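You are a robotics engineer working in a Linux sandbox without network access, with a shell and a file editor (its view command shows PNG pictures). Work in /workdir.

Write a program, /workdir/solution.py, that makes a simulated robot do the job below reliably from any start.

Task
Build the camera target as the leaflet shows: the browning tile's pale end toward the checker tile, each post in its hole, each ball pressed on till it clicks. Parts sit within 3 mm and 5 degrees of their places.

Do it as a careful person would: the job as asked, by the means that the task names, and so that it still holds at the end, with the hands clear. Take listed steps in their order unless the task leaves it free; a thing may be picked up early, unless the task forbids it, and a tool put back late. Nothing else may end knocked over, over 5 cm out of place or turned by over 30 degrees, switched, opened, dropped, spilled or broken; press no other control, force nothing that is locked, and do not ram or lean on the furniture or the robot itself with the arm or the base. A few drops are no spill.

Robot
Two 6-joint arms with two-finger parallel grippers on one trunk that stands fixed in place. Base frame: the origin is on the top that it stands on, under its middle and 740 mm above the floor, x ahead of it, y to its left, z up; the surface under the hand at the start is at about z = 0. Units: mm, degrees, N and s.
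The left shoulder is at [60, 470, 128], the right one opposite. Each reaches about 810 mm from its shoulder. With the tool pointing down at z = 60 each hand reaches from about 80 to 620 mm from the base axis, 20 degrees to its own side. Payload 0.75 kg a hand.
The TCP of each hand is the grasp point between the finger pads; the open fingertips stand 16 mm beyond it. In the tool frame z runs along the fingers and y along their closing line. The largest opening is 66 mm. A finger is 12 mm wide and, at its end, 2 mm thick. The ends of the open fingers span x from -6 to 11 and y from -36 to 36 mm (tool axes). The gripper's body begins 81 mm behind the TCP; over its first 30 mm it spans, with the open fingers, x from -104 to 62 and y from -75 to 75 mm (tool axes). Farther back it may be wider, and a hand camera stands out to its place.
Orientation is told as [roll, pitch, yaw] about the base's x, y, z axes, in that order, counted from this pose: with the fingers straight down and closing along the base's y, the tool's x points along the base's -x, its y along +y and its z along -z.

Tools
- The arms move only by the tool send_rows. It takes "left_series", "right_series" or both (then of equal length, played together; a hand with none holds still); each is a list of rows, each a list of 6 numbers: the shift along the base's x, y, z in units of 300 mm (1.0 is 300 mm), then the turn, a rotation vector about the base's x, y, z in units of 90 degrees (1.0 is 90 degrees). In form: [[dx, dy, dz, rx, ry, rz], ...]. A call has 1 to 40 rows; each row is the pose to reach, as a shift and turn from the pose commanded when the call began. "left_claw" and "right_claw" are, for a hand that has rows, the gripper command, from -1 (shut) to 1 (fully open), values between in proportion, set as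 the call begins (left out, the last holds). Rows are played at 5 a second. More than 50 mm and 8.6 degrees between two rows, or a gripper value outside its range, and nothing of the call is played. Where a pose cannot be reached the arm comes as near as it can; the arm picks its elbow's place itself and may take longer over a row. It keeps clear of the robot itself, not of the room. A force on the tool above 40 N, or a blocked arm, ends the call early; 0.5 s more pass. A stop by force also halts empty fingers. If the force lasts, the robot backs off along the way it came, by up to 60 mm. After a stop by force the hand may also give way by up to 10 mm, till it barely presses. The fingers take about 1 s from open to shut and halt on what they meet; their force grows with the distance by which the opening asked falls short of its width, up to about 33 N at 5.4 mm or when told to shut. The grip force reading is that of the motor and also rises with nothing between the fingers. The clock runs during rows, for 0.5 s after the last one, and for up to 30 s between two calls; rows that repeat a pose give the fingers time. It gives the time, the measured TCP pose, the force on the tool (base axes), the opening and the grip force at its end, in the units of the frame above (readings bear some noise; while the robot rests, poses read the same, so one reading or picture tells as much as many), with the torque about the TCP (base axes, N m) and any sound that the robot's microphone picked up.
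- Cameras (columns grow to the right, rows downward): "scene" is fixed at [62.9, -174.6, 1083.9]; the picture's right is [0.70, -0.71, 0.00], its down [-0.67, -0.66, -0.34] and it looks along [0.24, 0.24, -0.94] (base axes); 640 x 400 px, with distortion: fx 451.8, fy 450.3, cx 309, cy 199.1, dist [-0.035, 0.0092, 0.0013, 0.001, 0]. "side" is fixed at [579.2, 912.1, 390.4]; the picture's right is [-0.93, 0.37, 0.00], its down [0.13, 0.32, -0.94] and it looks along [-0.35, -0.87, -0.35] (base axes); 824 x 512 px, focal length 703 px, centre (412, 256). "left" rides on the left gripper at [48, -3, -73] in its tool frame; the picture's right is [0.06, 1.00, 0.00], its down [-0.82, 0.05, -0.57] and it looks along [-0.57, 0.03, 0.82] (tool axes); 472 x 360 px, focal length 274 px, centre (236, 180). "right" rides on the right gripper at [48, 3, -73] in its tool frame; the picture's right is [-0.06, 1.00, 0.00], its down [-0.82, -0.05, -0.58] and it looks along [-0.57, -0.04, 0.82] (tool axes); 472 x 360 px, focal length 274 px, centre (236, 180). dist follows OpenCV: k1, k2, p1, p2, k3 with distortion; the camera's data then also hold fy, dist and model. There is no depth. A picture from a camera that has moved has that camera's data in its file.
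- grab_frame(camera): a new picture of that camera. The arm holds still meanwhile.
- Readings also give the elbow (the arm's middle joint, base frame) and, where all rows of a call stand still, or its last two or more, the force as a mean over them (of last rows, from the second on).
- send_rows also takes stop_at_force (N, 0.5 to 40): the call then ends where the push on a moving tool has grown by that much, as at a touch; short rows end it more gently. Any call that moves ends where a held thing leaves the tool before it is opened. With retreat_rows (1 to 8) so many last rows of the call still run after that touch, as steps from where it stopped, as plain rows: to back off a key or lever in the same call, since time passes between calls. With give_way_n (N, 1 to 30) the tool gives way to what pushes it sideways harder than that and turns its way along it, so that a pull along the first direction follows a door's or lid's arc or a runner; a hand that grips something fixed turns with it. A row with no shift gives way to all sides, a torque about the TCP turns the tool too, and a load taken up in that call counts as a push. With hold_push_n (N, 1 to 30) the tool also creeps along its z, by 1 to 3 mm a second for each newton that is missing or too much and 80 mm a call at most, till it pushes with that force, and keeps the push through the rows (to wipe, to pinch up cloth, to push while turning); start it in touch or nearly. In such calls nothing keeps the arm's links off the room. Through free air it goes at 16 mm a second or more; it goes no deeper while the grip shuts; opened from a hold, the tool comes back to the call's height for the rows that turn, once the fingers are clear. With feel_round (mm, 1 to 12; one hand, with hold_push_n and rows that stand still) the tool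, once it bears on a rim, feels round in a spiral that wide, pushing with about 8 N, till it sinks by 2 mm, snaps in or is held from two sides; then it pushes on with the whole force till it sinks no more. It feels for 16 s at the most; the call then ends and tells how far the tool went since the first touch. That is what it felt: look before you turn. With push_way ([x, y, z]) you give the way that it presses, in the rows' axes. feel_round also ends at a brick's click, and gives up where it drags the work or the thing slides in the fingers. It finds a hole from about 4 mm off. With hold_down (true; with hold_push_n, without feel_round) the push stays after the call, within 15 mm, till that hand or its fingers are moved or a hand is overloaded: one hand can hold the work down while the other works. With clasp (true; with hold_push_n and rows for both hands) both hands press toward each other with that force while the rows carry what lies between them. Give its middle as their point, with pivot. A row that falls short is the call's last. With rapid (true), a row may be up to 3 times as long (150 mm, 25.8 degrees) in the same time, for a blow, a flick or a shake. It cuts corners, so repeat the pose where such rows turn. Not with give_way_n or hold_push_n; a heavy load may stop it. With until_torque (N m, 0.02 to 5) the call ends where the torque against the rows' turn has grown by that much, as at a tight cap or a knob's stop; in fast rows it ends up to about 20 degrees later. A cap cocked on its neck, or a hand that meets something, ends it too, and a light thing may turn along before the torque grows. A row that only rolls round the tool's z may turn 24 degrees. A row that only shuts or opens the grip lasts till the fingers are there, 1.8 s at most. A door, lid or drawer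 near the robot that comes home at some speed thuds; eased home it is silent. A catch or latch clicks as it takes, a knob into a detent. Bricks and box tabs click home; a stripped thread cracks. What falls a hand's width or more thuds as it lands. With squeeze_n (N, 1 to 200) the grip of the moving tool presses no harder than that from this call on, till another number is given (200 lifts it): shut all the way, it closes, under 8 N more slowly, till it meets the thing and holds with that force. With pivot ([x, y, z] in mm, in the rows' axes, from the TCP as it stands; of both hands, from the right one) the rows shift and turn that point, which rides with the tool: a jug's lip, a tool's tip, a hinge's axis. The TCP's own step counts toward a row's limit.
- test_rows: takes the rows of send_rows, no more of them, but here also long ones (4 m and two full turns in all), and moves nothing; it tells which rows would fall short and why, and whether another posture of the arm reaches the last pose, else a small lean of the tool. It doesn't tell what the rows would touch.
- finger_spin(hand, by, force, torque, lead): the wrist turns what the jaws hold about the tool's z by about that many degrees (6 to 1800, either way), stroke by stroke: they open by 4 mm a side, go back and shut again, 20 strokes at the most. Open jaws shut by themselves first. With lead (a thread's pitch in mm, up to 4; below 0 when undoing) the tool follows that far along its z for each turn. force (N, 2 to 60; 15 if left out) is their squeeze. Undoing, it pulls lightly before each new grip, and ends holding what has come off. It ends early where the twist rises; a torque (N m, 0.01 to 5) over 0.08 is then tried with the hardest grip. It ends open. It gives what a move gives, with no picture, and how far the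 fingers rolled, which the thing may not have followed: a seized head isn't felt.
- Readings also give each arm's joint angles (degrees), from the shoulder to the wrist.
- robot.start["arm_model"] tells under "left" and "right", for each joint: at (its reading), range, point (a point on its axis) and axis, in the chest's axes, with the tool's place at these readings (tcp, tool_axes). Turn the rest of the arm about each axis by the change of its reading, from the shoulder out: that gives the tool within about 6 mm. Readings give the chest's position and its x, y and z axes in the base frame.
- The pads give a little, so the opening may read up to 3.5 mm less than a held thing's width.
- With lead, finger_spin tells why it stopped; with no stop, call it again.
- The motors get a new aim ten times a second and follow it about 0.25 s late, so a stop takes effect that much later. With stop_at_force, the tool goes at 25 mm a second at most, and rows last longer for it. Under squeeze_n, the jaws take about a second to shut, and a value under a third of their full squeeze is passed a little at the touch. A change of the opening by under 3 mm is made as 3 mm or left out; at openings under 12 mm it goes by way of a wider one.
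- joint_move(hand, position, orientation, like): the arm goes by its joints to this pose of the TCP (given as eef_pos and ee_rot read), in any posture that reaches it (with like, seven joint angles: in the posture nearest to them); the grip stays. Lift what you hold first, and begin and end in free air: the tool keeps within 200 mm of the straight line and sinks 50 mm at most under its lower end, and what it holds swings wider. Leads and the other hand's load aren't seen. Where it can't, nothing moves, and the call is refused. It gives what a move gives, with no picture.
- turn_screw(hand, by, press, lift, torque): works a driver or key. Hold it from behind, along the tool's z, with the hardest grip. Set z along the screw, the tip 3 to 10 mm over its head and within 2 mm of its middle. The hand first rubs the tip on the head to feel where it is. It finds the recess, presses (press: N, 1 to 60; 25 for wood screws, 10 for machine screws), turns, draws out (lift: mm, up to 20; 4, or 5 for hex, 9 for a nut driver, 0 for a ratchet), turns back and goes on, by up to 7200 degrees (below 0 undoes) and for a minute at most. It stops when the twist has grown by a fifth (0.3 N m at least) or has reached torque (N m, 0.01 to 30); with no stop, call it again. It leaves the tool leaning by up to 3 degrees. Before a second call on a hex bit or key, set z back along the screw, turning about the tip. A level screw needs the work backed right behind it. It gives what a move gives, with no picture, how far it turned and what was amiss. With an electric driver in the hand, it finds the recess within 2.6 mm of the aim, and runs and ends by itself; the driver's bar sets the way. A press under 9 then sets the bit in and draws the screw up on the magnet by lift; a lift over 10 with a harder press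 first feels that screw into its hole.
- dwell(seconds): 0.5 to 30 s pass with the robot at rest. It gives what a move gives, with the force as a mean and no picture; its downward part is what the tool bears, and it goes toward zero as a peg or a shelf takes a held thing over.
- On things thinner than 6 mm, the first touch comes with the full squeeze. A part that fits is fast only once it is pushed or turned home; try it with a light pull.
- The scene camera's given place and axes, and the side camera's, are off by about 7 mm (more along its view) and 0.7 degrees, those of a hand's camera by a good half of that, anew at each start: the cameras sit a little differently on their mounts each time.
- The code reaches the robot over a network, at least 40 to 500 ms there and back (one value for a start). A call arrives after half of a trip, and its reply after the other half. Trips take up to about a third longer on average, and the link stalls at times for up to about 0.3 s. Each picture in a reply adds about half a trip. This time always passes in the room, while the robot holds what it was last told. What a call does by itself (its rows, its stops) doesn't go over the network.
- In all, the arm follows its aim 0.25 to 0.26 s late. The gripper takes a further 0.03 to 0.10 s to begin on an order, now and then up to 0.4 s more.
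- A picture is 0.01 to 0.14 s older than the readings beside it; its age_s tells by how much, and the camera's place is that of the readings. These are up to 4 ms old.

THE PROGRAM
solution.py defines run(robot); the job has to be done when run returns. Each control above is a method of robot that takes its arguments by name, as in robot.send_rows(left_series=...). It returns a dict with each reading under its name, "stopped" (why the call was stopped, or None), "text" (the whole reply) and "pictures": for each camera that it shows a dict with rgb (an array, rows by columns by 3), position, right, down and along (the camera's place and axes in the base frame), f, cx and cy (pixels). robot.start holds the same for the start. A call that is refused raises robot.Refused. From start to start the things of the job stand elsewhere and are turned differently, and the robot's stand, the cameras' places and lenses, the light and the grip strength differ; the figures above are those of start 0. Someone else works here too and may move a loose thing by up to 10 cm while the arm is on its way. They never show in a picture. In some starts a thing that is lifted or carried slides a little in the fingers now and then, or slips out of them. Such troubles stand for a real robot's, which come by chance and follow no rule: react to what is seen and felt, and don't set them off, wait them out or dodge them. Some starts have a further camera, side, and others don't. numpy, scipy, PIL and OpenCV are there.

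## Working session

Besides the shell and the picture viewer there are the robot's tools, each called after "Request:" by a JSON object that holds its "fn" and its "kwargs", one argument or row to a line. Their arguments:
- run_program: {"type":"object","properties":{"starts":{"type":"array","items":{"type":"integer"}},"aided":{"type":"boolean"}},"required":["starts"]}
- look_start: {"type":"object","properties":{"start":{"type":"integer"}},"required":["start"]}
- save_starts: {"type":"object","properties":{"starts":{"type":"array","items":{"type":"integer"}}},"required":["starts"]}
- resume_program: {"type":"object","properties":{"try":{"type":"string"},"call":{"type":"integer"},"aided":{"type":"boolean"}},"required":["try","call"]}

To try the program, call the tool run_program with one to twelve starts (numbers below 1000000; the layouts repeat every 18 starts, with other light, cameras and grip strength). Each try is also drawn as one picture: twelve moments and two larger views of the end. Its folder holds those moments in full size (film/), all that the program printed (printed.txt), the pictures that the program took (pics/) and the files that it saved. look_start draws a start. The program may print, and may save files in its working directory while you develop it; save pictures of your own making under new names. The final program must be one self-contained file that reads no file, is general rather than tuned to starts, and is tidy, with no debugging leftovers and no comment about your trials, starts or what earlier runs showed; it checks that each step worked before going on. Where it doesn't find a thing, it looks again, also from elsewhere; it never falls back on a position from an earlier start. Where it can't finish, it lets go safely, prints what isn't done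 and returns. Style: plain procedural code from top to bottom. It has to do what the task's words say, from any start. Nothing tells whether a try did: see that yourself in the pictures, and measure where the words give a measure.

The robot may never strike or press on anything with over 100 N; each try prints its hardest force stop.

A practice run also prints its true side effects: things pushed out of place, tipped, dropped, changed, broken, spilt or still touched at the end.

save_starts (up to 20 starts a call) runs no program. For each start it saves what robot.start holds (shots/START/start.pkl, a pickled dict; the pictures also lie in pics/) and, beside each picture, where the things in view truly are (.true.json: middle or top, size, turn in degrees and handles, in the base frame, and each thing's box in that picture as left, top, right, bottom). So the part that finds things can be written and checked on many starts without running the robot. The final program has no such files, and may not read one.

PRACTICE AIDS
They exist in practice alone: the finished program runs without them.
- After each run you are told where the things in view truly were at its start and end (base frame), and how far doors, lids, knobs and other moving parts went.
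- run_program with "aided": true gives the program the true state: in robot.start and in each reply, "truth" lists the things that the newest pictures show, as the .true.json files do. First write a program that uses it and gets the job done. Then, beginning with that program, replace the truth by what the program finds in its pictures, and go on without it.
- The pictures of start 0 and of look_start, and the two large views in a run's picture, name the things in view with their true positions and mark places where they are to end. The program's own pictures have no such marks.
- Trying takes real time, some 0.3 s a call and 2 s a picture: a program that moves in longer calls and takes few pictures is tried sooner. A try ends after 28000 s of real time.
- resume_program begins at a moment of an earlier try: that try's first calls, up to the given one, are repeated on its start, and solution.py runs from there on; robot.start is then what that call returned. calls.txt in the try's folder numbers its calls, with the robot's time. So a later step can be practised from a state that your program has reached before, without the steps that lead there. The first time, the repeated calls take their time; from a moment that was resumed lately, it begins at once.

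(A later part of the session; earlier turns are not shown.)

View /workdir/tmp/a.png

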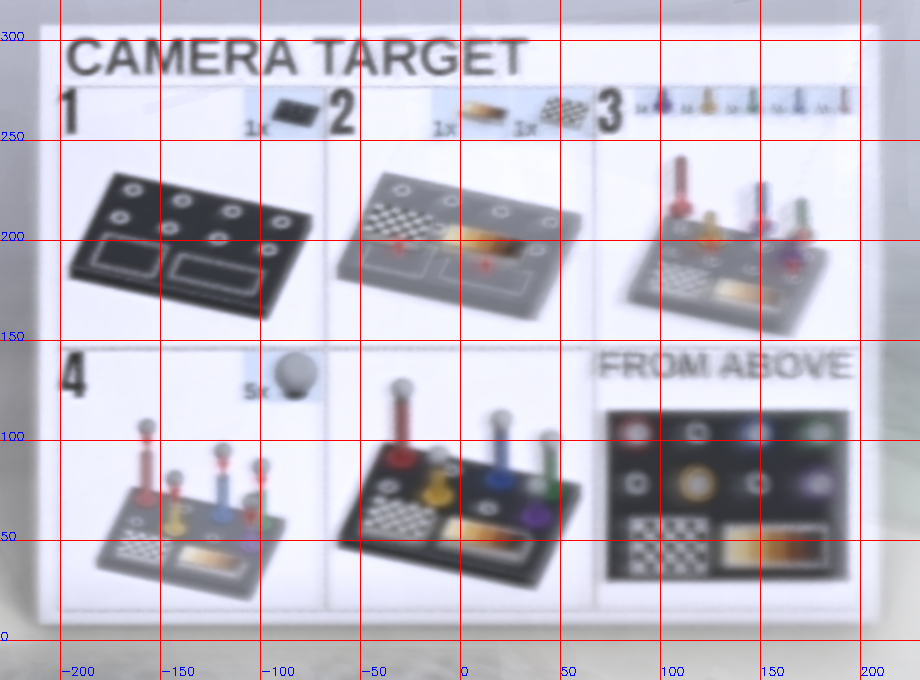

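```bash
cd /workdir && ls && ls src dev tmp runs && wc -l src/*.py dev/*.py && cat src/a_head.py src/b_math.py src/c_motion.py
```

```text
dev
pics
runs
shots
solution.py
src
start0
tmp
dev:
base.py
dv.py
ed.py
ef.py
exphead.py
log.py
mk.sh
platefit.py
sol.py
tru.py
x1.py
x2.py
x3.py
x4.py

runs:
002_start1
003_start9
004_start9
005_start20
005_start9
006_start18
006_start19
006_start20
006_start23
006_start26
006_start30
006_start32
006_start34
007_start9
008_start0
009_start0
009_start12
010_start37
010_start38
010_start39
010_start40
010_start41
010_start42
010_start43
010_start44
010_start46
010_start49
010_start50
010_start52
011_start9
012_start2
012_start8
013_start2
013_start8
014_start2
014_start8

src:
a_head.py
b_math.py
c_motion.py
d_fit.py
e_room.py
f_calib.py
g_things.py
k_handle.py

tmp:
a.png
all.txt
b.png
c1.py
c2.py
c3.py
c4.py
cov.py
f1.py
g1.pkl
g1.py
g2.py
g3.py
k1.py
k2.py
l1.py
l2.py
leaf.py
m0.png
m1.png
m2.png
mont.py
o1
o2
p1.py
selfc.pkl
t1.py
t2.py
t3.py
t4.py
t5.py
t6.py
t7.py
tab.py
v1.py
v2.py
v3.py
v4.py
v5.py
    49 src/a_head.py
    94 src/b_math.py
    95 src/c_motion.py
   283 src/d_fit.py
   124 src/e_room.py
   103 src/f_calib.py
   138 src/g_things.py
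    96 src/k_handle.py
    51 dev/base.py
    43 dev/dv.py
     2 dev/ed.py
    16 dev/ef.py
    61 dev/exphead.py
    34 dev/log.py
   109 dev/platefit.py
   982 dev/sol.py
    14 dev/tru.py
    31 dev/x1.py
    20 dev/x2.py
    71 dev/x3.py
    20 dev/x4.py
  2436 total
"""Build the camera target: two tiles, five posts and five balls go onto the plate.

Each arm is calibrated on the plate with its own hand camera. Every part is then
found by fitting its outline to pictures, grasped, measured in the fingers, set in
its place and looked at again. Lengths are in mm, angles in degrees, and poses are
4 x 4 matrices in the base frame.
"""
from functools import cache, partial

import cv2
import numpy as np
from numpy.linalg import inv, norm
from scipy import ndimage
from scipy.optimize import least_squares
from scipy.spatial.transform import Rotation

# The target as the leaflet shows it, in the frame of the plate's top face.
PLATE_HALF = (120, 85)
PLATE_HEIGHT, PLATE_THICKNESS, RIM_HEIGHT = 22, 19.5, 4
RINGS = [(x, y) for y in (62, 12) for x in (-90, -30, 30, 90)]
POCKETS = {"checker tile": (-58, -50), "browning tile": (48, -50)}
HOLES = {"red post": (-90, 62), "blue post": (30, 62), "green post": (90, 62),
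         "yellow post": (-30, 12), "purple post": (90, 12)}

# A tile's origin is the middle of its top face; the pale end lies toward -x.
TILE_HALF = {"checker tile": (35, 25), "browning tile": (48, 18)}
TILE_HEIGHT = 16

# A post's origin is under the middle of its flange; z runs toward the ball's end.
SHAFT_TOP = {"red post": 95, "blue post": 80, "green post": 65,
             "yellow post": 50, "purple post": 36.5}
FLANGE_RADIUS, FLANGE_HEIGHT, SHAFT_RADIUS = 16.5, 3.3, 8
PIN_RADIUS, PIN_LENGTH, STUD_RADIUS, STUD_LENGTH = 4, 14, 2.5, 8

# A ball's origin is its centre; its neck points along -z.
BALL_RADIUS, NECK_RADIUS, NECK_END = 12, 6, 15

# The arms. Joints: waist, shoulder, elbow, forearm roll, wrist, tool roll.
SIDES = {"left": -1, "right": 1}
LOWEST = np.array([-150, -70, 30, -125, 22, -168])
HIGHEST = np.array([150, 66, 165, 125, 123, 168])
PARKED = np.array([0, -20, 92, 0, 110, 0.0])
FRICTION = np.array([0.18, 0.6, 0.35, 0.05, 0.05, 0.15])  # a joint's lag, degrees
STIFFNESS = np.array([2.8, 4.5, 4.0, 1.0, 1.8, 1.0])  # N m per degree
FULL_OPENING = 66


class Setback(Exception):
    """A step didn't go as planned."""


# ---------------------------------------------------------------- poses

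def shift(x=0.0, y=0.0, z=0.0):
    pose = np.eye(4)
    pose[:3, 3] = x, y, z
    return pose


def turn(axis, degrees):
    i, j = {"x": (1, 2), "y": (2, 0), "z": (0, 1)}[axis]
    cos, sin = np.cos(np.radians(degrees)), np.sin(np.radians(degrees))
    pose = np.eye(4)
    pose[i, i], pose[i, j], pose[j, i], pose[j, j] = cos, -sin, sin, cos
    return pose


DOWN = turn("y", 180)  # the tool with its fingers straight down


def apply(pose, points):
    return np.asarray(points, float) @ pose[:3, :3].T + pose[:3, 3]


def nudge(pose, step):
    """The pose shifted by step[:3] and turned about its own origin by step[3:]."""
    moved = shift(*(pose[:3, 3] + step[:3]))
    moved[:3, :3] = Rotation.from_rotvec(step[3:], degrees=True).as_matrix() @ pose[:3, :3]
    return moved


def difference(start, end):
    """The step that nudges start to end."""
    rotation = Rotation.from_matrix(end[:3, :3] @ start[:3, :3].T)
    return np.r_[end[:3, 3] - start[:3, 3], rotation.as_rotvec(degrees=True)]


def unit(vectors):
    return vectors / (norm(vectors, axis=-1, keepdims=True) + 1e-12)


def heading(vector):
    return np.degrees(np.arctan2(vector[1], vector[0]))


def lean(pose):
    """The angle between a pose's z axis and the vertical."""
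    return np.degrees(np.arccos(np.clip(pose[2, 2], -1, 1)))


# ---------------------------------------------------------------- kinematics

def shoulder(side):
    return shift(60, -470 * side, 128)


def forward(side, q):
    return (shoulder(side) @ turn("z", side * q[0]) @ turn("y", q[1]) @ shift(59.6, 0, 300)
            @ turn("y", q[2]) @ shift(z=300) @ turn("z", side * q[3]) @ turn("y", q[4])
            @ shift(z=199.7) @ turn("z", side * q[5]))


def inverse(side, pose):
    """Joints for a tool pose, elbow up; out of reach the elbow is taken as straight."""
    wrist = pose[:3, 3] - 199.7 * pose[:3, 2] - shoulder(side)[:3, 3]
    upper, kink = np.hypot(59.6, 300), heading((300, 59.6))
    bend = np.arccos(np.clip((wrist @ wrist - upper ** 2 - 300 ** 2) / (600 * upper), -1, 1))
    waist, elbow = heading(wrist), np.degrees(bend) + kink
    lift = (heading((wrist[2], norm(wrist[:2]))) - kink
            - heading((upper + 300 * np.cos(bend), 300 * np.sin(bend))))
    rest = (turn("z", waist) @ turn("y", lift + elbow)).T @ pose
    return np.array([side * waist, lift, elbow, side * heading(rest[:2, 2]), lean(rest),
                     side * heading((-rest[2, 0], rest[2, 1]))])


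def hand_pose(arm, q=None):
    """Where the tool truly is at these joint readings (by default the present ones)."""
    q = arm["q"] if q is None else q
    return arm["base"] @ forward(arm["side"], q + arm["offsets"])


def joints_for(arm, pose):
    return inverse(arm["side"], inv(arm["base"]) @ pose) - arm["offsets"]


def joint_room(q):
    """Degrees left to the nearest joint limit; below zero the pose is out of reach."""
    return min((q - LOWEST).min(), (HIGHEST - q).min())


def sag(q):
    upper, fore = np.sin(np.radians([q[1] + 11, q[1] + q[2]]))
    return np.array([0, 0.95 * upper + 0.57 * fore, 0.63 * fore, 0, 0, 0])


# ---------------------------------------------------------------- moving

def read_tool(reply, hand):
    pose = shift(*reply[hand + "_eef_pos"])
    pose[:3, :3] = Rotation.from_euler("xyz", reply[hand + "_ee_rot"], degrees=True).as_matrix()
    return pose @ DOWN


def read_camera(picture):
    pose = shift(*picture["position"])
    axes = np.array([picture["right"], picture["down"], picture["along"]]).T
    pose[:3, :3] = Rotation.from_matrix(axes).as_matrix()
    return pose


def take_readings(arm, reply):
    arm["q"] = inverse(arm["side"], read_tool(reply, arm["hand"]))
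    arm["gap"] = reply[arm["hand"] + "_grip_width"]


def start_arm(robot, hand):
    """Park an arm by its joints, which also makes its commanded pose known."""
    side = SIDES[hand]
    mount = inv(read_tool(robot.start, hand)) @ read_camera(robot.start["pictures"][hand])
    arm = {"robot": robot, "hand": hand, "side": side, "base": np.eye(4), "offsets": np.zeros(6),
           "mount": mount, "camera": mount, "aim": PARKED, "trim": np.zeros(6),
           "table": None, "held": None}
    pose = forward(side, PARKED)
    angles = Rotation.from_matrix((pose @ DOWN)[:3, :3]).as_euler("xyz", degrees=True)
    take_readings(arm, robot.joint_move(hand=hand, position=pose[:3, 3].tolist(),
                                        orientation=angles.tolist(),
                                        like=np.insert(PARKED, 2, 0).tolist()))
    return arm


def between(side, start, end, mm, degrees):
    """Even steps in the joints from start to end, none longer than mm or degrees."""
    count = 1
    while True:
        path = np.linspace(start, end, count + 1)
        poses = [forward(side, q) for q in path]
        steps = np.array([difference(a, b) for a, b in zip(poses, poses[1:])])
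        excess = max(norm(steps[:, :3], axis=1).max() / mm, norm(steps[:, 3:], axis=1).max() / degrees)
        if excess <= 1:
            return list(path[1:])
        count = int(count * excess) + 1


def send(arm, aims, opening=None):
    """Play joint aims as rows. Returns the last reply."""
    hand, side = arm["hand"], arm["side"]
    rows = []
    for start, end in zip([arm["aim"]] + aims, aims):
        rows += between(side, start, end, 49, 8.4)
    claw = {} if opening is None else {hand + "_claw": float(2 * opening / FULL_OPENING - 1)}
    for first in range(0, len(rows), 40):
        origin, part = forward(side, arm["aim"]), rows[first:first + 40]
        series = [(difference(origin, forward(side, q)) / np.repeat([300, 90], 3)).tolist() for q in part]
        reply = arm["robot"].send_rows(**{hand + "_series": series}, **claw)
        take_readings(arm, reply)
        trouble = reply["stopped"] or ("out of reach" in reply["text"] and "a pose was out of reach")
        arm["aim"] = arm["q"] if trouble else part[-1]
        if trouble:
            raise Setback(f"the {hand} arm stopped: {trouble}")
    return reply


def follow(arm, path, opening=None, push=0):
    """Take the joints along a path, leading them by their friction, their sag and a push (N) downward."""
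    heights = [forward(arm["side"], path[-1] + step)[2, 3] for step in np.r_[np.eye(6), -np.eye(6)]]
    levers = np.degrees(np.subtract(heights[:6], heights[6:]) / 2) / 1000
    aims, stuck, way = [], arm["q"], np.zeros(6)
    for q in path:
        moves = abs(q - stuck) > 0.04
        way, stuck = np.where(moves, np.sign(q - stuck), way), np.where(moves, q, stuck)
        aims.append(q + FRICTION * way - sag(q) + arm["trim"] - push * levers / STIFFNESS)
    return send(arm, aims + aims[-1:], opening)


def straight(arm, start, end, mm):
    """Joints along a straight line of the tool, in steps of about mm."""
    step = difference(start, end)
    count = int(max(norm(step[:3]) / mm, norm(step[3:]) / 7)) + 1
    return [joints_for(arm, nudge(start, step * k / count)) for k in range(1, count + 1)]


def settle(arm, pose, tolerance, tries=4):
    """Bring the tool to a nearby pose, trimming the joints by what they miss."""
    for _ in range(tries):
        follow(arm, straight(arm, hand_pose(arm), pose, 6))
        arm["trim"] = (arm["trim"] + 0.35 * (joints_for(arm, pose) - arm["q"])).clip(-0.5, 0.5)
        if norm(difference(hand_pose(arm), pose) * [1, 1, 0.6, 0.6, 0.6, 0.6]) < tolerance:
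            break
```

```bash
cd /workdir && cat src/d_fit.py src/e_room.py
```

```text
# ---------------------------------------------------------------- pictures

def look(arm):
    picture = arm["robot"].grab_frame(camera=arm["hand"])["pictures"][arm["hand"]]
    arm["q"] = inverse(arm["side"], read_camera(picture) @ inv(arm["mount"]))
    return {"arm": arm, "q": arm["q"], "gap": arm["gap"], "rgb": np.float32(picture["rgb"]),
            "f": picture["f"], "centre": np.array([picture["cx"], picture["cy"]]) - 0.5}


def camera_pose(view):
    return hand_pose(view["arm"], view["q"]) @ view["arm"]["camera"]


def project(view, points):
    """Pixels of points that are given in the camera's frame."""
    return view["f"] * points[..., :2] / np.maximum(points[..., 2:], 1) + view["centre"]


def sample(image, pixels, border=cv2.BORDER_REPLICATE):
    return cv2.remap(image, np.float32(pixels), None, cv2.INTER_LINEAR, borderMode=border)


def cover(view, mask, points, margin=0):
    """Mark the convex hull of points, given in the camera's frame, in a mask."""
    hull = cv2.convexHull(np.int32(project(view, points).clip(-9000, 9000).round()))
    cv2.fillConvexPoly(mask, hull, 1)
    if margin:
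        cv2.polylines(mask, [hull], True, 1, 2 * margin)


def finger_mask(view, margin=3):
    """The pixels that the hand's own fingers hide."""
    mask = np.zeros(view["rgb"].shape[:2], np.uint8)
    blade = [(-1.6, 0, 16), (8.5, 0, 16), (8.5, 2, 16), (-25, 6.5, -50), (-25, 30, -50),
             (17, 20, -27), (17, 3, -27)]
    knuckle = [(x, y, z) for x, z in ((24.5, -38), (29, -47), (29, -65), (-25, -65)) for y in (6, 28)]
    for sign in (-1, 1):
        for part in (blade, knuckle):
            points = (np.array(part) + [0, view["gap"] / 2, 0]) * [1, sign, 1]
            cover(view, mask, apply(inv(view["arm"]["camera"]), points), margin)
    return mask


# ---------------------------------------------------------------- outlines
# An outline is a list of rows: a point, the edge's direction there, and the way to
# the side that shows more of the thing's tint. It depends on where the eye is.

GREY, BLUISH = np.full(3, 1 / 3), np.array([-0.5, -0.5, 1])


def edge(start, end, toward, spacing=3.0):
    start, end = np.array(start, float), np.array(end, float)
    count = max(int(norm(end - start) / spacing), 2)
    points = np.linspace(start, end, 2 * count + 1)[1::2]
    return np.hstack([points, np.tile(np.r_[unit(end - start), toward], (count, 1))])


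def circle(centre, radius, count, axes=np.eye(3)):
    angles = np.linspace(0, 2 * np.pi, count, endpoint=False)[:, None]
    out = np.cos(angles) * axes[0] + np.sin(angles) * axes[1]
    return np.hstack([centre + radius * out, np.cross(axes[2], out), -out])


def reverse(outline):
    return outline * np.repeat([1, 1, -1], 3)


def rectangle(half_x, half_y):
    """The four sides of a rectangle as start, end and outward direction."""
    corners = np.array([(1, -1, 0), (1, 1, 0), (-1, 1, 0), (-1, -1, 0), (1, -1, 0)])
    return [(a * [half_x, half_y, 0], b * [half_x, half_y, 0], (a + b) / 2)
            for a, b in zip(corners, corners[1:])]


def box_outline(eye, half, height):
    """The silhouette of a box whose top face is at z = 0."""
    edges = []
    for start, end, out in rectangle(*half):
        drop = [0, 0, height * ((eye - start) @ out > 0)]
        edges.append(edge(start - drop, end - drop, -out, 5))
    return np.vstack(edges)


def finger_outline(gap):
    edges = []
    for sign in (-1, 1):
        def at(x, y, z):
            return x, sign * (gap / 2 + y), z
        edges += [edge(at(7, -0.1, 16), at(0, -0.1, 16), (0, -sign, 0), 0.7),
                  edge(at(-1.6, -0.1, 16), at(-14.3, 3.5, -19), (0, -sign, 0), 1.5),
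                  edge(at(8.3, 2, 16), at(12.4, 10.5, -4), (1, 0, 0.5), 1)]
    return np.vstack(edges)


RIM = [2.0, 3.6, 1.2]
RING = [10.45, 5.1, 0.1]


def plate_outline(eye):
    edges = [reverse(box_outline(eye, PLATE_HALF, PLATE_THICKNESS))]
    for x, y in RINGS:
        edges += [circle((x, y, RING[2]), RING[0], 24), reverse(circle((x, y, RING[2]), RING[1], 12))]
    for name, (x, y) in POCKETS.items():
        for start, end, out in rectangle(*TILE_HALF[name]):
            rod = np.array([x, y, RIM[1]]) + RIM[0] * out
            across = unit(np.cross(end - start, eye - start - rod))
            for side in (across, -across):
                edges.append(edge(start + rod + RIM[2] * side, end + rod + RIM[2] * side, -side, 5))
    return np.vstack(edges)


def checker_outline(eye):
    edges = []
    for i in range(7):
        for j in range(5):
            if (i + j) % 2:
                centre = np.array([10 * i - 30, 10 * j - 20, 0])
                edges += [edge(centre + 0.8 * start + out, centre + 0.8 * end + out, out)
                          for start, end, out in rectangle(5, 5)]
    return np.vstack(edges)


BORDER = [2, 2]


def browning_outline(eye):
    half_x, half_y = np.array(TILE_HALF["browning tile"]) - BORDER
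    edges = [edge(start, end, out) for start, end, out in rectangle(half_x, half_y)]
    edges += [edge((x, -half_y, 0), (x, half_y, 0), (-1, 0, 0)) for x in np.linspace(-half_x, half_x, 6)[1:-1]]
    return np.vstack(edges)


def post_cylinders(name):
    """Flange, shaft, pin and stud, each as radius, lowest and highest z."""
    top = SHAFT_TOP[name]
    return [(FLANGE_RADIUS, 0, FLANGE_HEIGHT), (SHAFT_RADIUS, FLANGE_HEIGHT, top),
            (PIN_RADIUS, -PIN_LENGTH, 0), (STUD_RADIUS, top, top + STUD_LENGTH)]


def pierced(eye, points, radius, low, high):
    """Whether the lines of sight through the points meet a cylinder about the z axis."""
    rays = points - eye + 1e-9
    near, far = np.sort((np.array([[low], [high]]) - eye[2]) / rays[:, 2], axis=0)
    nearest = np.clip(-(rays[:, :2] @ eye[:2]) / (rays[:, :2] ** 2).sum(axis=1), near, far)
    return norm(eye[:2] + nearest[:, None] * rays[:, :2], axis=1) < radius


def post_outline(name, eye):
    """The silhouette of a post's coloured part."""
    cylinders, edges = post_cylinders(name), []
    for radius, low, high in cylinders[:2]:
        edges += [circle((0, 0, z), radius, int(4 * radius)) for z in (low, high)]
        graze = np.degrees(np.arccos(min(radius / norm(eye[:2]), 1)))
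        for angle in heading(eye) + np.array([-graze, graze]):
            out = radius * turn("z", angle)[:3, 0]
            edges.append(edge(out + [0, 0, low], out + [0, 0, high], -out, 2))
    outline = np.vstack(edges)
    for radius, low, high in cylinders:
        outline = outline[~pierced(eye, outline[:, :3], radius - 0.01, low + 0.01, high - 0.01)]
    inside = np.clip(outline[:, 2], FLANGE_HEIGHT / 2, SHAFT_TOP[name] - 5)[:, None] * [0, 0, 1]
    outline[:, 6:] = unit(inside - outline[:, :3])
    return outline


def ball_outline(eye):
    sight, sine = unit(eye), BALL_RADIUS / norm(eye)
    across = unit(np.cross(sight, [0.01, 0.02, 1]))
    return circle(BALL_RADIUS * sine * sight, BALL_RADIUS * np.sqrt(1 - sine ** 2), 48,
                  [across, np.cross(sight, across), sight])


# A shape is an outline, the mix of colours that rises across it, and the least such rise.
# With two mixes, a change of either in any direction counts.
SHAPES = {"plate": (plate_outline, GREY, 0.025),
          "checker tile": (checker_outline, GREY, 0.06),
          "browning tile": (browning_outline, np.array([0, 0.4, 0.6]), 0.02),
          "ball": (ball_outline, np.c_[GREY, 3 * BLUISH], 0.015)}
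TINTS = {"red post": (1, -0.7, -0.3), "blue post": (-0.7, -0.3, 1), "green post": (-0.7, 1, -0.3),
         "yellow post": (0.4, 0.6, -1), "purple post": (0.2, -1, 0.8)}
SHAPES.update({name: (partial(post_outline, name), np.array(tint), 0.015) for name, tint in TINTS.items()})


# ---------------------------------------------------------------- fitting

def find_edges(view, tint, pixels, normals, reach):
    """How far along each normal the tint rises most, and how steeply."""
    steps = np.arange(-reach - 3, reach + 3.1, 0.5)
    line = pixels[:, None] + steps[:, None] * normals[:, None]
    beside = (normals[:, ::-1] * [1, -1])[:, None]
    colours = sum(sample(view["rgb"], line + k * beside) for k in (-1, 0, 1)) / 3 / view["arm"]["table"]
    rise = 2 * ndimage.gaussian_filter1d(colours @ tint, max(1.5, reach / 4), axis=1, order=1)
    if tint.ndim == 2:
        rise = norm(rise, axis=2)
    peak = (rise >= ndimage.maximum_filter1d(rise, 3, axis=1)) & (abs(steps) <= reach)
    best = np.argmax(peak * rise * np.exp(-0.3 * (steps / reach) ** 2), axis=1)
    rows = np.arange(len(best))
    # The exact place is taken in linear light, where blur doesn't shift an edge.
    slope = norm(ndimage.gaussian_filter1d(colours ** 2.2, 1.2, axis=1, order=1), axis=2)
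    slope *= abs(steps - steps[best, None]) <= 1.5
    weight = np.maximum(slope - 0.5 * slope.max(axis=1, keepdims=True), 0) + 1e-12
    return weight @ steps / weight.sum(axis=1), (peak * rise)[rows, best]


def fit(view, camera, shape, pose, spread, mask=None, reaches=(8, 4, 2, 2)):
    """Move a pose, within its spread, till the shape's outline lies on the picture's edges.

    Returns the pose, the share of the visible outline that was matched, the share of
    the outline that is visible, and the information matrix of the result.
    """
    outline_from, tint, least = shape
    to_camera, prior, firmness = inv(camera), pose, 1 / np.square(spread)
    size = np.array(view["rgb"].shape[1::-1])
    for reach in reaches:
        outline = outline_from(apply(inv(pose), camera[:3, 3]))
        total = len(outline)
        pixels = project(view, apply(to_camera @ pose, outline[:, :3]))
        visible = ((pixels > 3) & (pixels < size - 4)).all(axis=1)
        if mask is not None:
            columns, rows = np.int32(pixels[visible].round()).T
            visible[visible] = mask[rows, columns] == 0
        if visible.sum() < 12:
            return {"pose": prior, "match": 0.0, "seen": 0.0, "information": np.diag(firmness)}
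        outline, pixels = outline[visible], pixels[visible]
        along, toward = (project(view, apply(to_camera @ pose, outline[:, :3] + 0.1 * way)) - pixels
                         for way in (outline[:, 3:6], outline[:, 6:]))
        normals = unit(along[:, ::-1] * [1, -1])
        normals *= np.where((normals * toward).sum(axis=1, keepdims=True) < 0, -1, 1)
        offsets, strength = find_edges(view, tint, pixels, normals, reach)
        goals = (pixels * normals).sum(axis=1) + offsets
        for tolerance in np.array([0.6, 0.4, 0.3, 0.2, 0.2]) * reach:
            arms = outline[:, :3] @ pose[:3, :3].T
            points = apply(to_camera, arms + pose[:3, 3])
            pixels = project(view, points)
            errors = (pixels * normals).sum(axis=1) - goals
            depthwise = -((pixels - view["centre"]) * normals).sum(axis=1)
            pull = np.c_[view["f"] * normals, depthwise] / points[:, 2:] @ to_camera[:3, :3]
            jacobian = np.hstack([pull, np.radians(np.cross(arms, pull))])
            weights = (strength > least) / (1 + (errors / tolerance) ** 2) ** 2 / (0.3 * reach) ** 2
            information = jacobian.T * weights @ jacobian + np.diag(firmness)
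            gradient = jacobian.T @ (weights * errors) + firmness * difference(prior, pose)
            pose = nudge(pose, -np.linalg.solve(information, gradient))
    match = np.mean((strength > least) & (abs(errors) < 0.8))
    return {"pose": pose, "match": match, "seen": len(outline) / total, "information": information, "errors": errors[strength > least]}


def from_above(view, image, height, step, radius=480):
    """An image as it would lie on a level plane, on a grid of step mm, and the grid's corner."""
    camera = camera_pose(view)
    rows, columns = image.shape[:2]
    corners = np.array([(0, 0), (columns, 0), (0, rows), (columns, rows), (columns / 2, rows)])
    rays = np.c_[(corners - view["centre"]) / view["f"], np.ones(5)] @ camera[:3, :3].T
    ground = rays[:, :2] * (camera[2, 3] - height) / np.maximum(-rays[:, 2:], 0.05)
    low, high = (camera[:2, 3] + bound.clip(-radius, radius) for bound in (ground.min(0), ground.max(0)))
    x, y = np.meshgrid(np.arange(low[0], high[0] + step, step), np.arange(low[1], high[1] + step, step))
    pixels = project(view, apply(inv(camera), np.dstack([x, y, np.full(x.shape, height)])))
    return sample(image, pixels, cv2.BORDER_CONSTANT), low


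def search_plane(view, shape, height, step, yaws, count):
    """The likeliest poses of a flat shape at a height, as pairs of score and pose."""
    outline_from, tint, _ = shape
    feature = np.float32(np.tanh(2 * (view["rgb"] / view["arm"]["table"] @ tint)))
    free = np.float32(finger_mask(view) == 0)
    layers, corner = from_above(view, np.dstack([feature, free]), height, step)
    valid = cv2.erode(np.uint8(layers[..., 1] > 0.99), np.ones((3, 3)), borderValue=0)
    slopes = np.gradient(layers[..., 0]) * valid
    outline = outline_from(np.array([0, 0, 1e4]))
    half = int(norm(outline[:, :2], axis=1).max() / step) + 2
    slopes = [cv2.GaussianBlur(np.pad(slope, half), (0, 0), 1) for slope in slopes[::-1]]
    found = []
    for yaw in yaws:
        spin = turn("z", yaw)
        columns, rows = np.int32((apply(spin, outline[:, :3])[:, :2] / step).round()).T + half
        score = 0
        for slope, toward in zip(slopes, apply(spin, outline[:, 6:]).T):
            kernel = np.zeros((2 * half + 1, 2 * half + 1), np.float32)
            np.add.at(kernel, (rows, columns), toward / len(outline))
            score = score + cv2.matchTemplate(slope, kernel, cv2.TM_CCORR)
        _, best, _, place = cv2.minMaxLoc(score)
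        found.append((best, shift(*(corner + step * np.array(place)), height) @ spin))
    return sorted(found, key=lambda pair: -pair[0])[:count]


# ---------------------------------------------------------------- keeping clear
# A solid is a pose, half sizes in x and y, a corner radius, its lowest and highest z,
# and the margin that the hand keeps from it.

def solid(pose, half_x, half_y, radius, low, high, margin):
    return np.r_[inv(pose)[:3].ravel(), half_x, half_y, radius, low, high, margin]


def block_points(low, high, spacing):
    """Points on the surface of a box."""
    axes = [np.linspace(a, b, int((b - a) / spacing) + 2) for a, b in zip(low, high)]
    points = np.stack(np.meshgrid(*axes), axis=-1).reshape(-1, 3)
    return points[((points == low) | (points == high)).any(axis=1)]


BODY = np.vstack([block_points((-22, -75, -105), (22, 75, -81), 16),
                  block_points((-104, -24, -135), (-60, 24, -93), 16),
                  block_points((42, -12, -88), (62, 12, -68), 16),
                  block_points((-40, -35, -230), (35, 35, -115), 25)])


@cache
def hand_points(gap):
    """Points on the gripper, in the tool's frame."""
    depths = [-81, -42, -20, 0, 16]
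    parts = [BODY]
    for z in np.linspace(-72, 16, 12):
        back, front, thick = (np.interp(z, depths, sizes) for sizes in
                              ([-22, -25, -16, -8, -2], [24, 30, 23, 14, 9], [27, 27, 21, 10, 2.5]))
        blade = block_points((back, gap / 2, z), (front, gap / 2 + thick, z), 15)[::2]
        parts += [blade, blade * [1, -1, 1]]
    return np.vstack(parts)


def corner_distance(a, b):
    return np.sqrt(np.maximum(a, 0) ** 2 + np.maximum(b, 0) ** 2) + np.minimum(np.maximum(a, b), 0)


def distances(points, solids):
    """Each point's distance from each solid, less the solid's margin."""
    frames = solids[:, :12].reshape(-1, 3, 4)
    half_x, half_y, radius, low, high, margin = solids[:, 12:].T[..., None]
    x, y, z = (frames[:, :, :3] @ points.T + frames[:, :, 3:]).transpose(1, 0, 2)
    side = corner_distance(abs(x) - half_x, abs(y) - half_y) - radius
    return corner_distance(side, np.maximum(low - z, z - high)) - margin


def clearance(points, solids):
    """The least distance between points and solids; all beyond 40 mm counts the same."""
    middle = points.mean(axis=0, keepdims=True)
    near = distances(middle, solids)[:, 0] < norm(points - middle, axis=1).max() + 40
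    return distances(points, solids[near]).min(initial=40)


TABLE = solid(np.eye(4), 0, 0, 5000, -500, 0, 2)
UNEXPLORED = np.array([solid(np.eye(4), 0, 0, 5000, -500, 130, 0),
                       solid(shift(470, 0, 130) @ turn("y", 36), 0, 700, 10, -100, 170, 10)])
ROBOT = np.array([solid(np.eye(4), 0, 0, 30, 0, 75, 25), solid(turn("y", -13), 0, 0, 25, 0, 900, 15)]
                 + [solid(shift(60, y), 6, 6, 94, 0, 76, 14) for y in (-470, 470)])


def room_at(arm, q, points, solids):
    """The clearance of the hand, given by its points, from the solids and the robot itself."""
    return min(clearance(apply(hand_pose(arm, q), points), solids),
               clearance(apply(forward(arm["side"], q), points), ROBOT))


def raised(arm, q, level):
    """Joints with the tool lifted to a level, and drawn in as far as reach demands."""
    pose = hand_pose(arm, q)
    rise = level - pose[2, 3]
    inward = unit(shoulder(arm["side"])[:2, 3] - pose[:2, 3])
    for pull in range(0, 250, 10) if rise > 0 else ():
        lifted = joints_for(arm, shift(*(pull * inward), rise) @ pose)
        if lifted[2] > LOWEST[2]:
            lifted[5] = q[5] + (lifted[5] - q[5] + 180) % 360 - 180
            return lifted.clip(LOWEST - 4, HIGHEST + 2)
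    return q


def travel(arm, goal, solids, opening=None):
    """Go to the goal's joints by the lowest way that passes everything with room to spare."""
    side = arm["side"]
    points = hand_points(max(arm["gap"], opening or 0))
    if arm["held"]:
        points = np.vstack([points, apply(arm["held"]["in_hand"], thing_points(arm["held"]))])
    best = None
    for level in (0, 70, 100, 130, 160, 200, 250, 320):
        corners = [arm["q"], raised(arm, arm["q"], level), raised(arm, goal, level), goal]
        legs = [(a, b, mm) for a, b, mm in zip(corners, corners[1:], (25, 44, 25)) if a is not b]
        dense = [arm["q"]] + [q for a, b, _ in legs for q in between(side, a, b, 15, 6)]
        poses = [hand_pose(arm, q) for q in dense]
        room = np.array([room_at(arm, q, points, solids) for q in dense])
        gone = np.cumsum([0] + [norm(a[:3, 3] - b[:3, 3]) for a, b in zip(poses, poses[1:])])
        wanted = np.minimum(np.minimum(room[0] + 0.2 * gone, room[-1] + 0.2 * (gone[-1] - gone)) - 3, 20)
        slack = (room - wanted).min()
        if best is None or slack > best[0]:
            best = slack, legs
        if slack >= 0:
            break
    path = [q for a, b, mm in best[1] for q in between(side, a, b, mm, 7.6)]
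    arm["trim"] = arm["trim"] / 2
    return follow(arm, path, opening)


def facing(azimuth, tilt):
    """The tool's orientation with its fingers leaning by tilt toward the azimuth."""
    return turn("z", azimuth) @ turn("y", -tilt) @ DOWN


def viewpoints(arm, point, distance, solids, tilts=(0, -15, 15, 30)):
    """Joints from which the hand camera sees a point just above the fingertips."""
    ahead = arm["camera"][:3, 3] + distance * turn("y", -17)[:3, 2]
    points = hand_points(FULL_OPENING)
    found = []
    for tilt in tilts:
        for azimuth in range(0, 360, 20):
            pose = shift(*point) @ facing(azimuth, tilt) @ shift(*-ahead)
            q = joints_for(arm, pose)
            if joint_room(q) > 0 and room_at(arm, q, points, solids) > 15:
                found.append(q)
    return found
```

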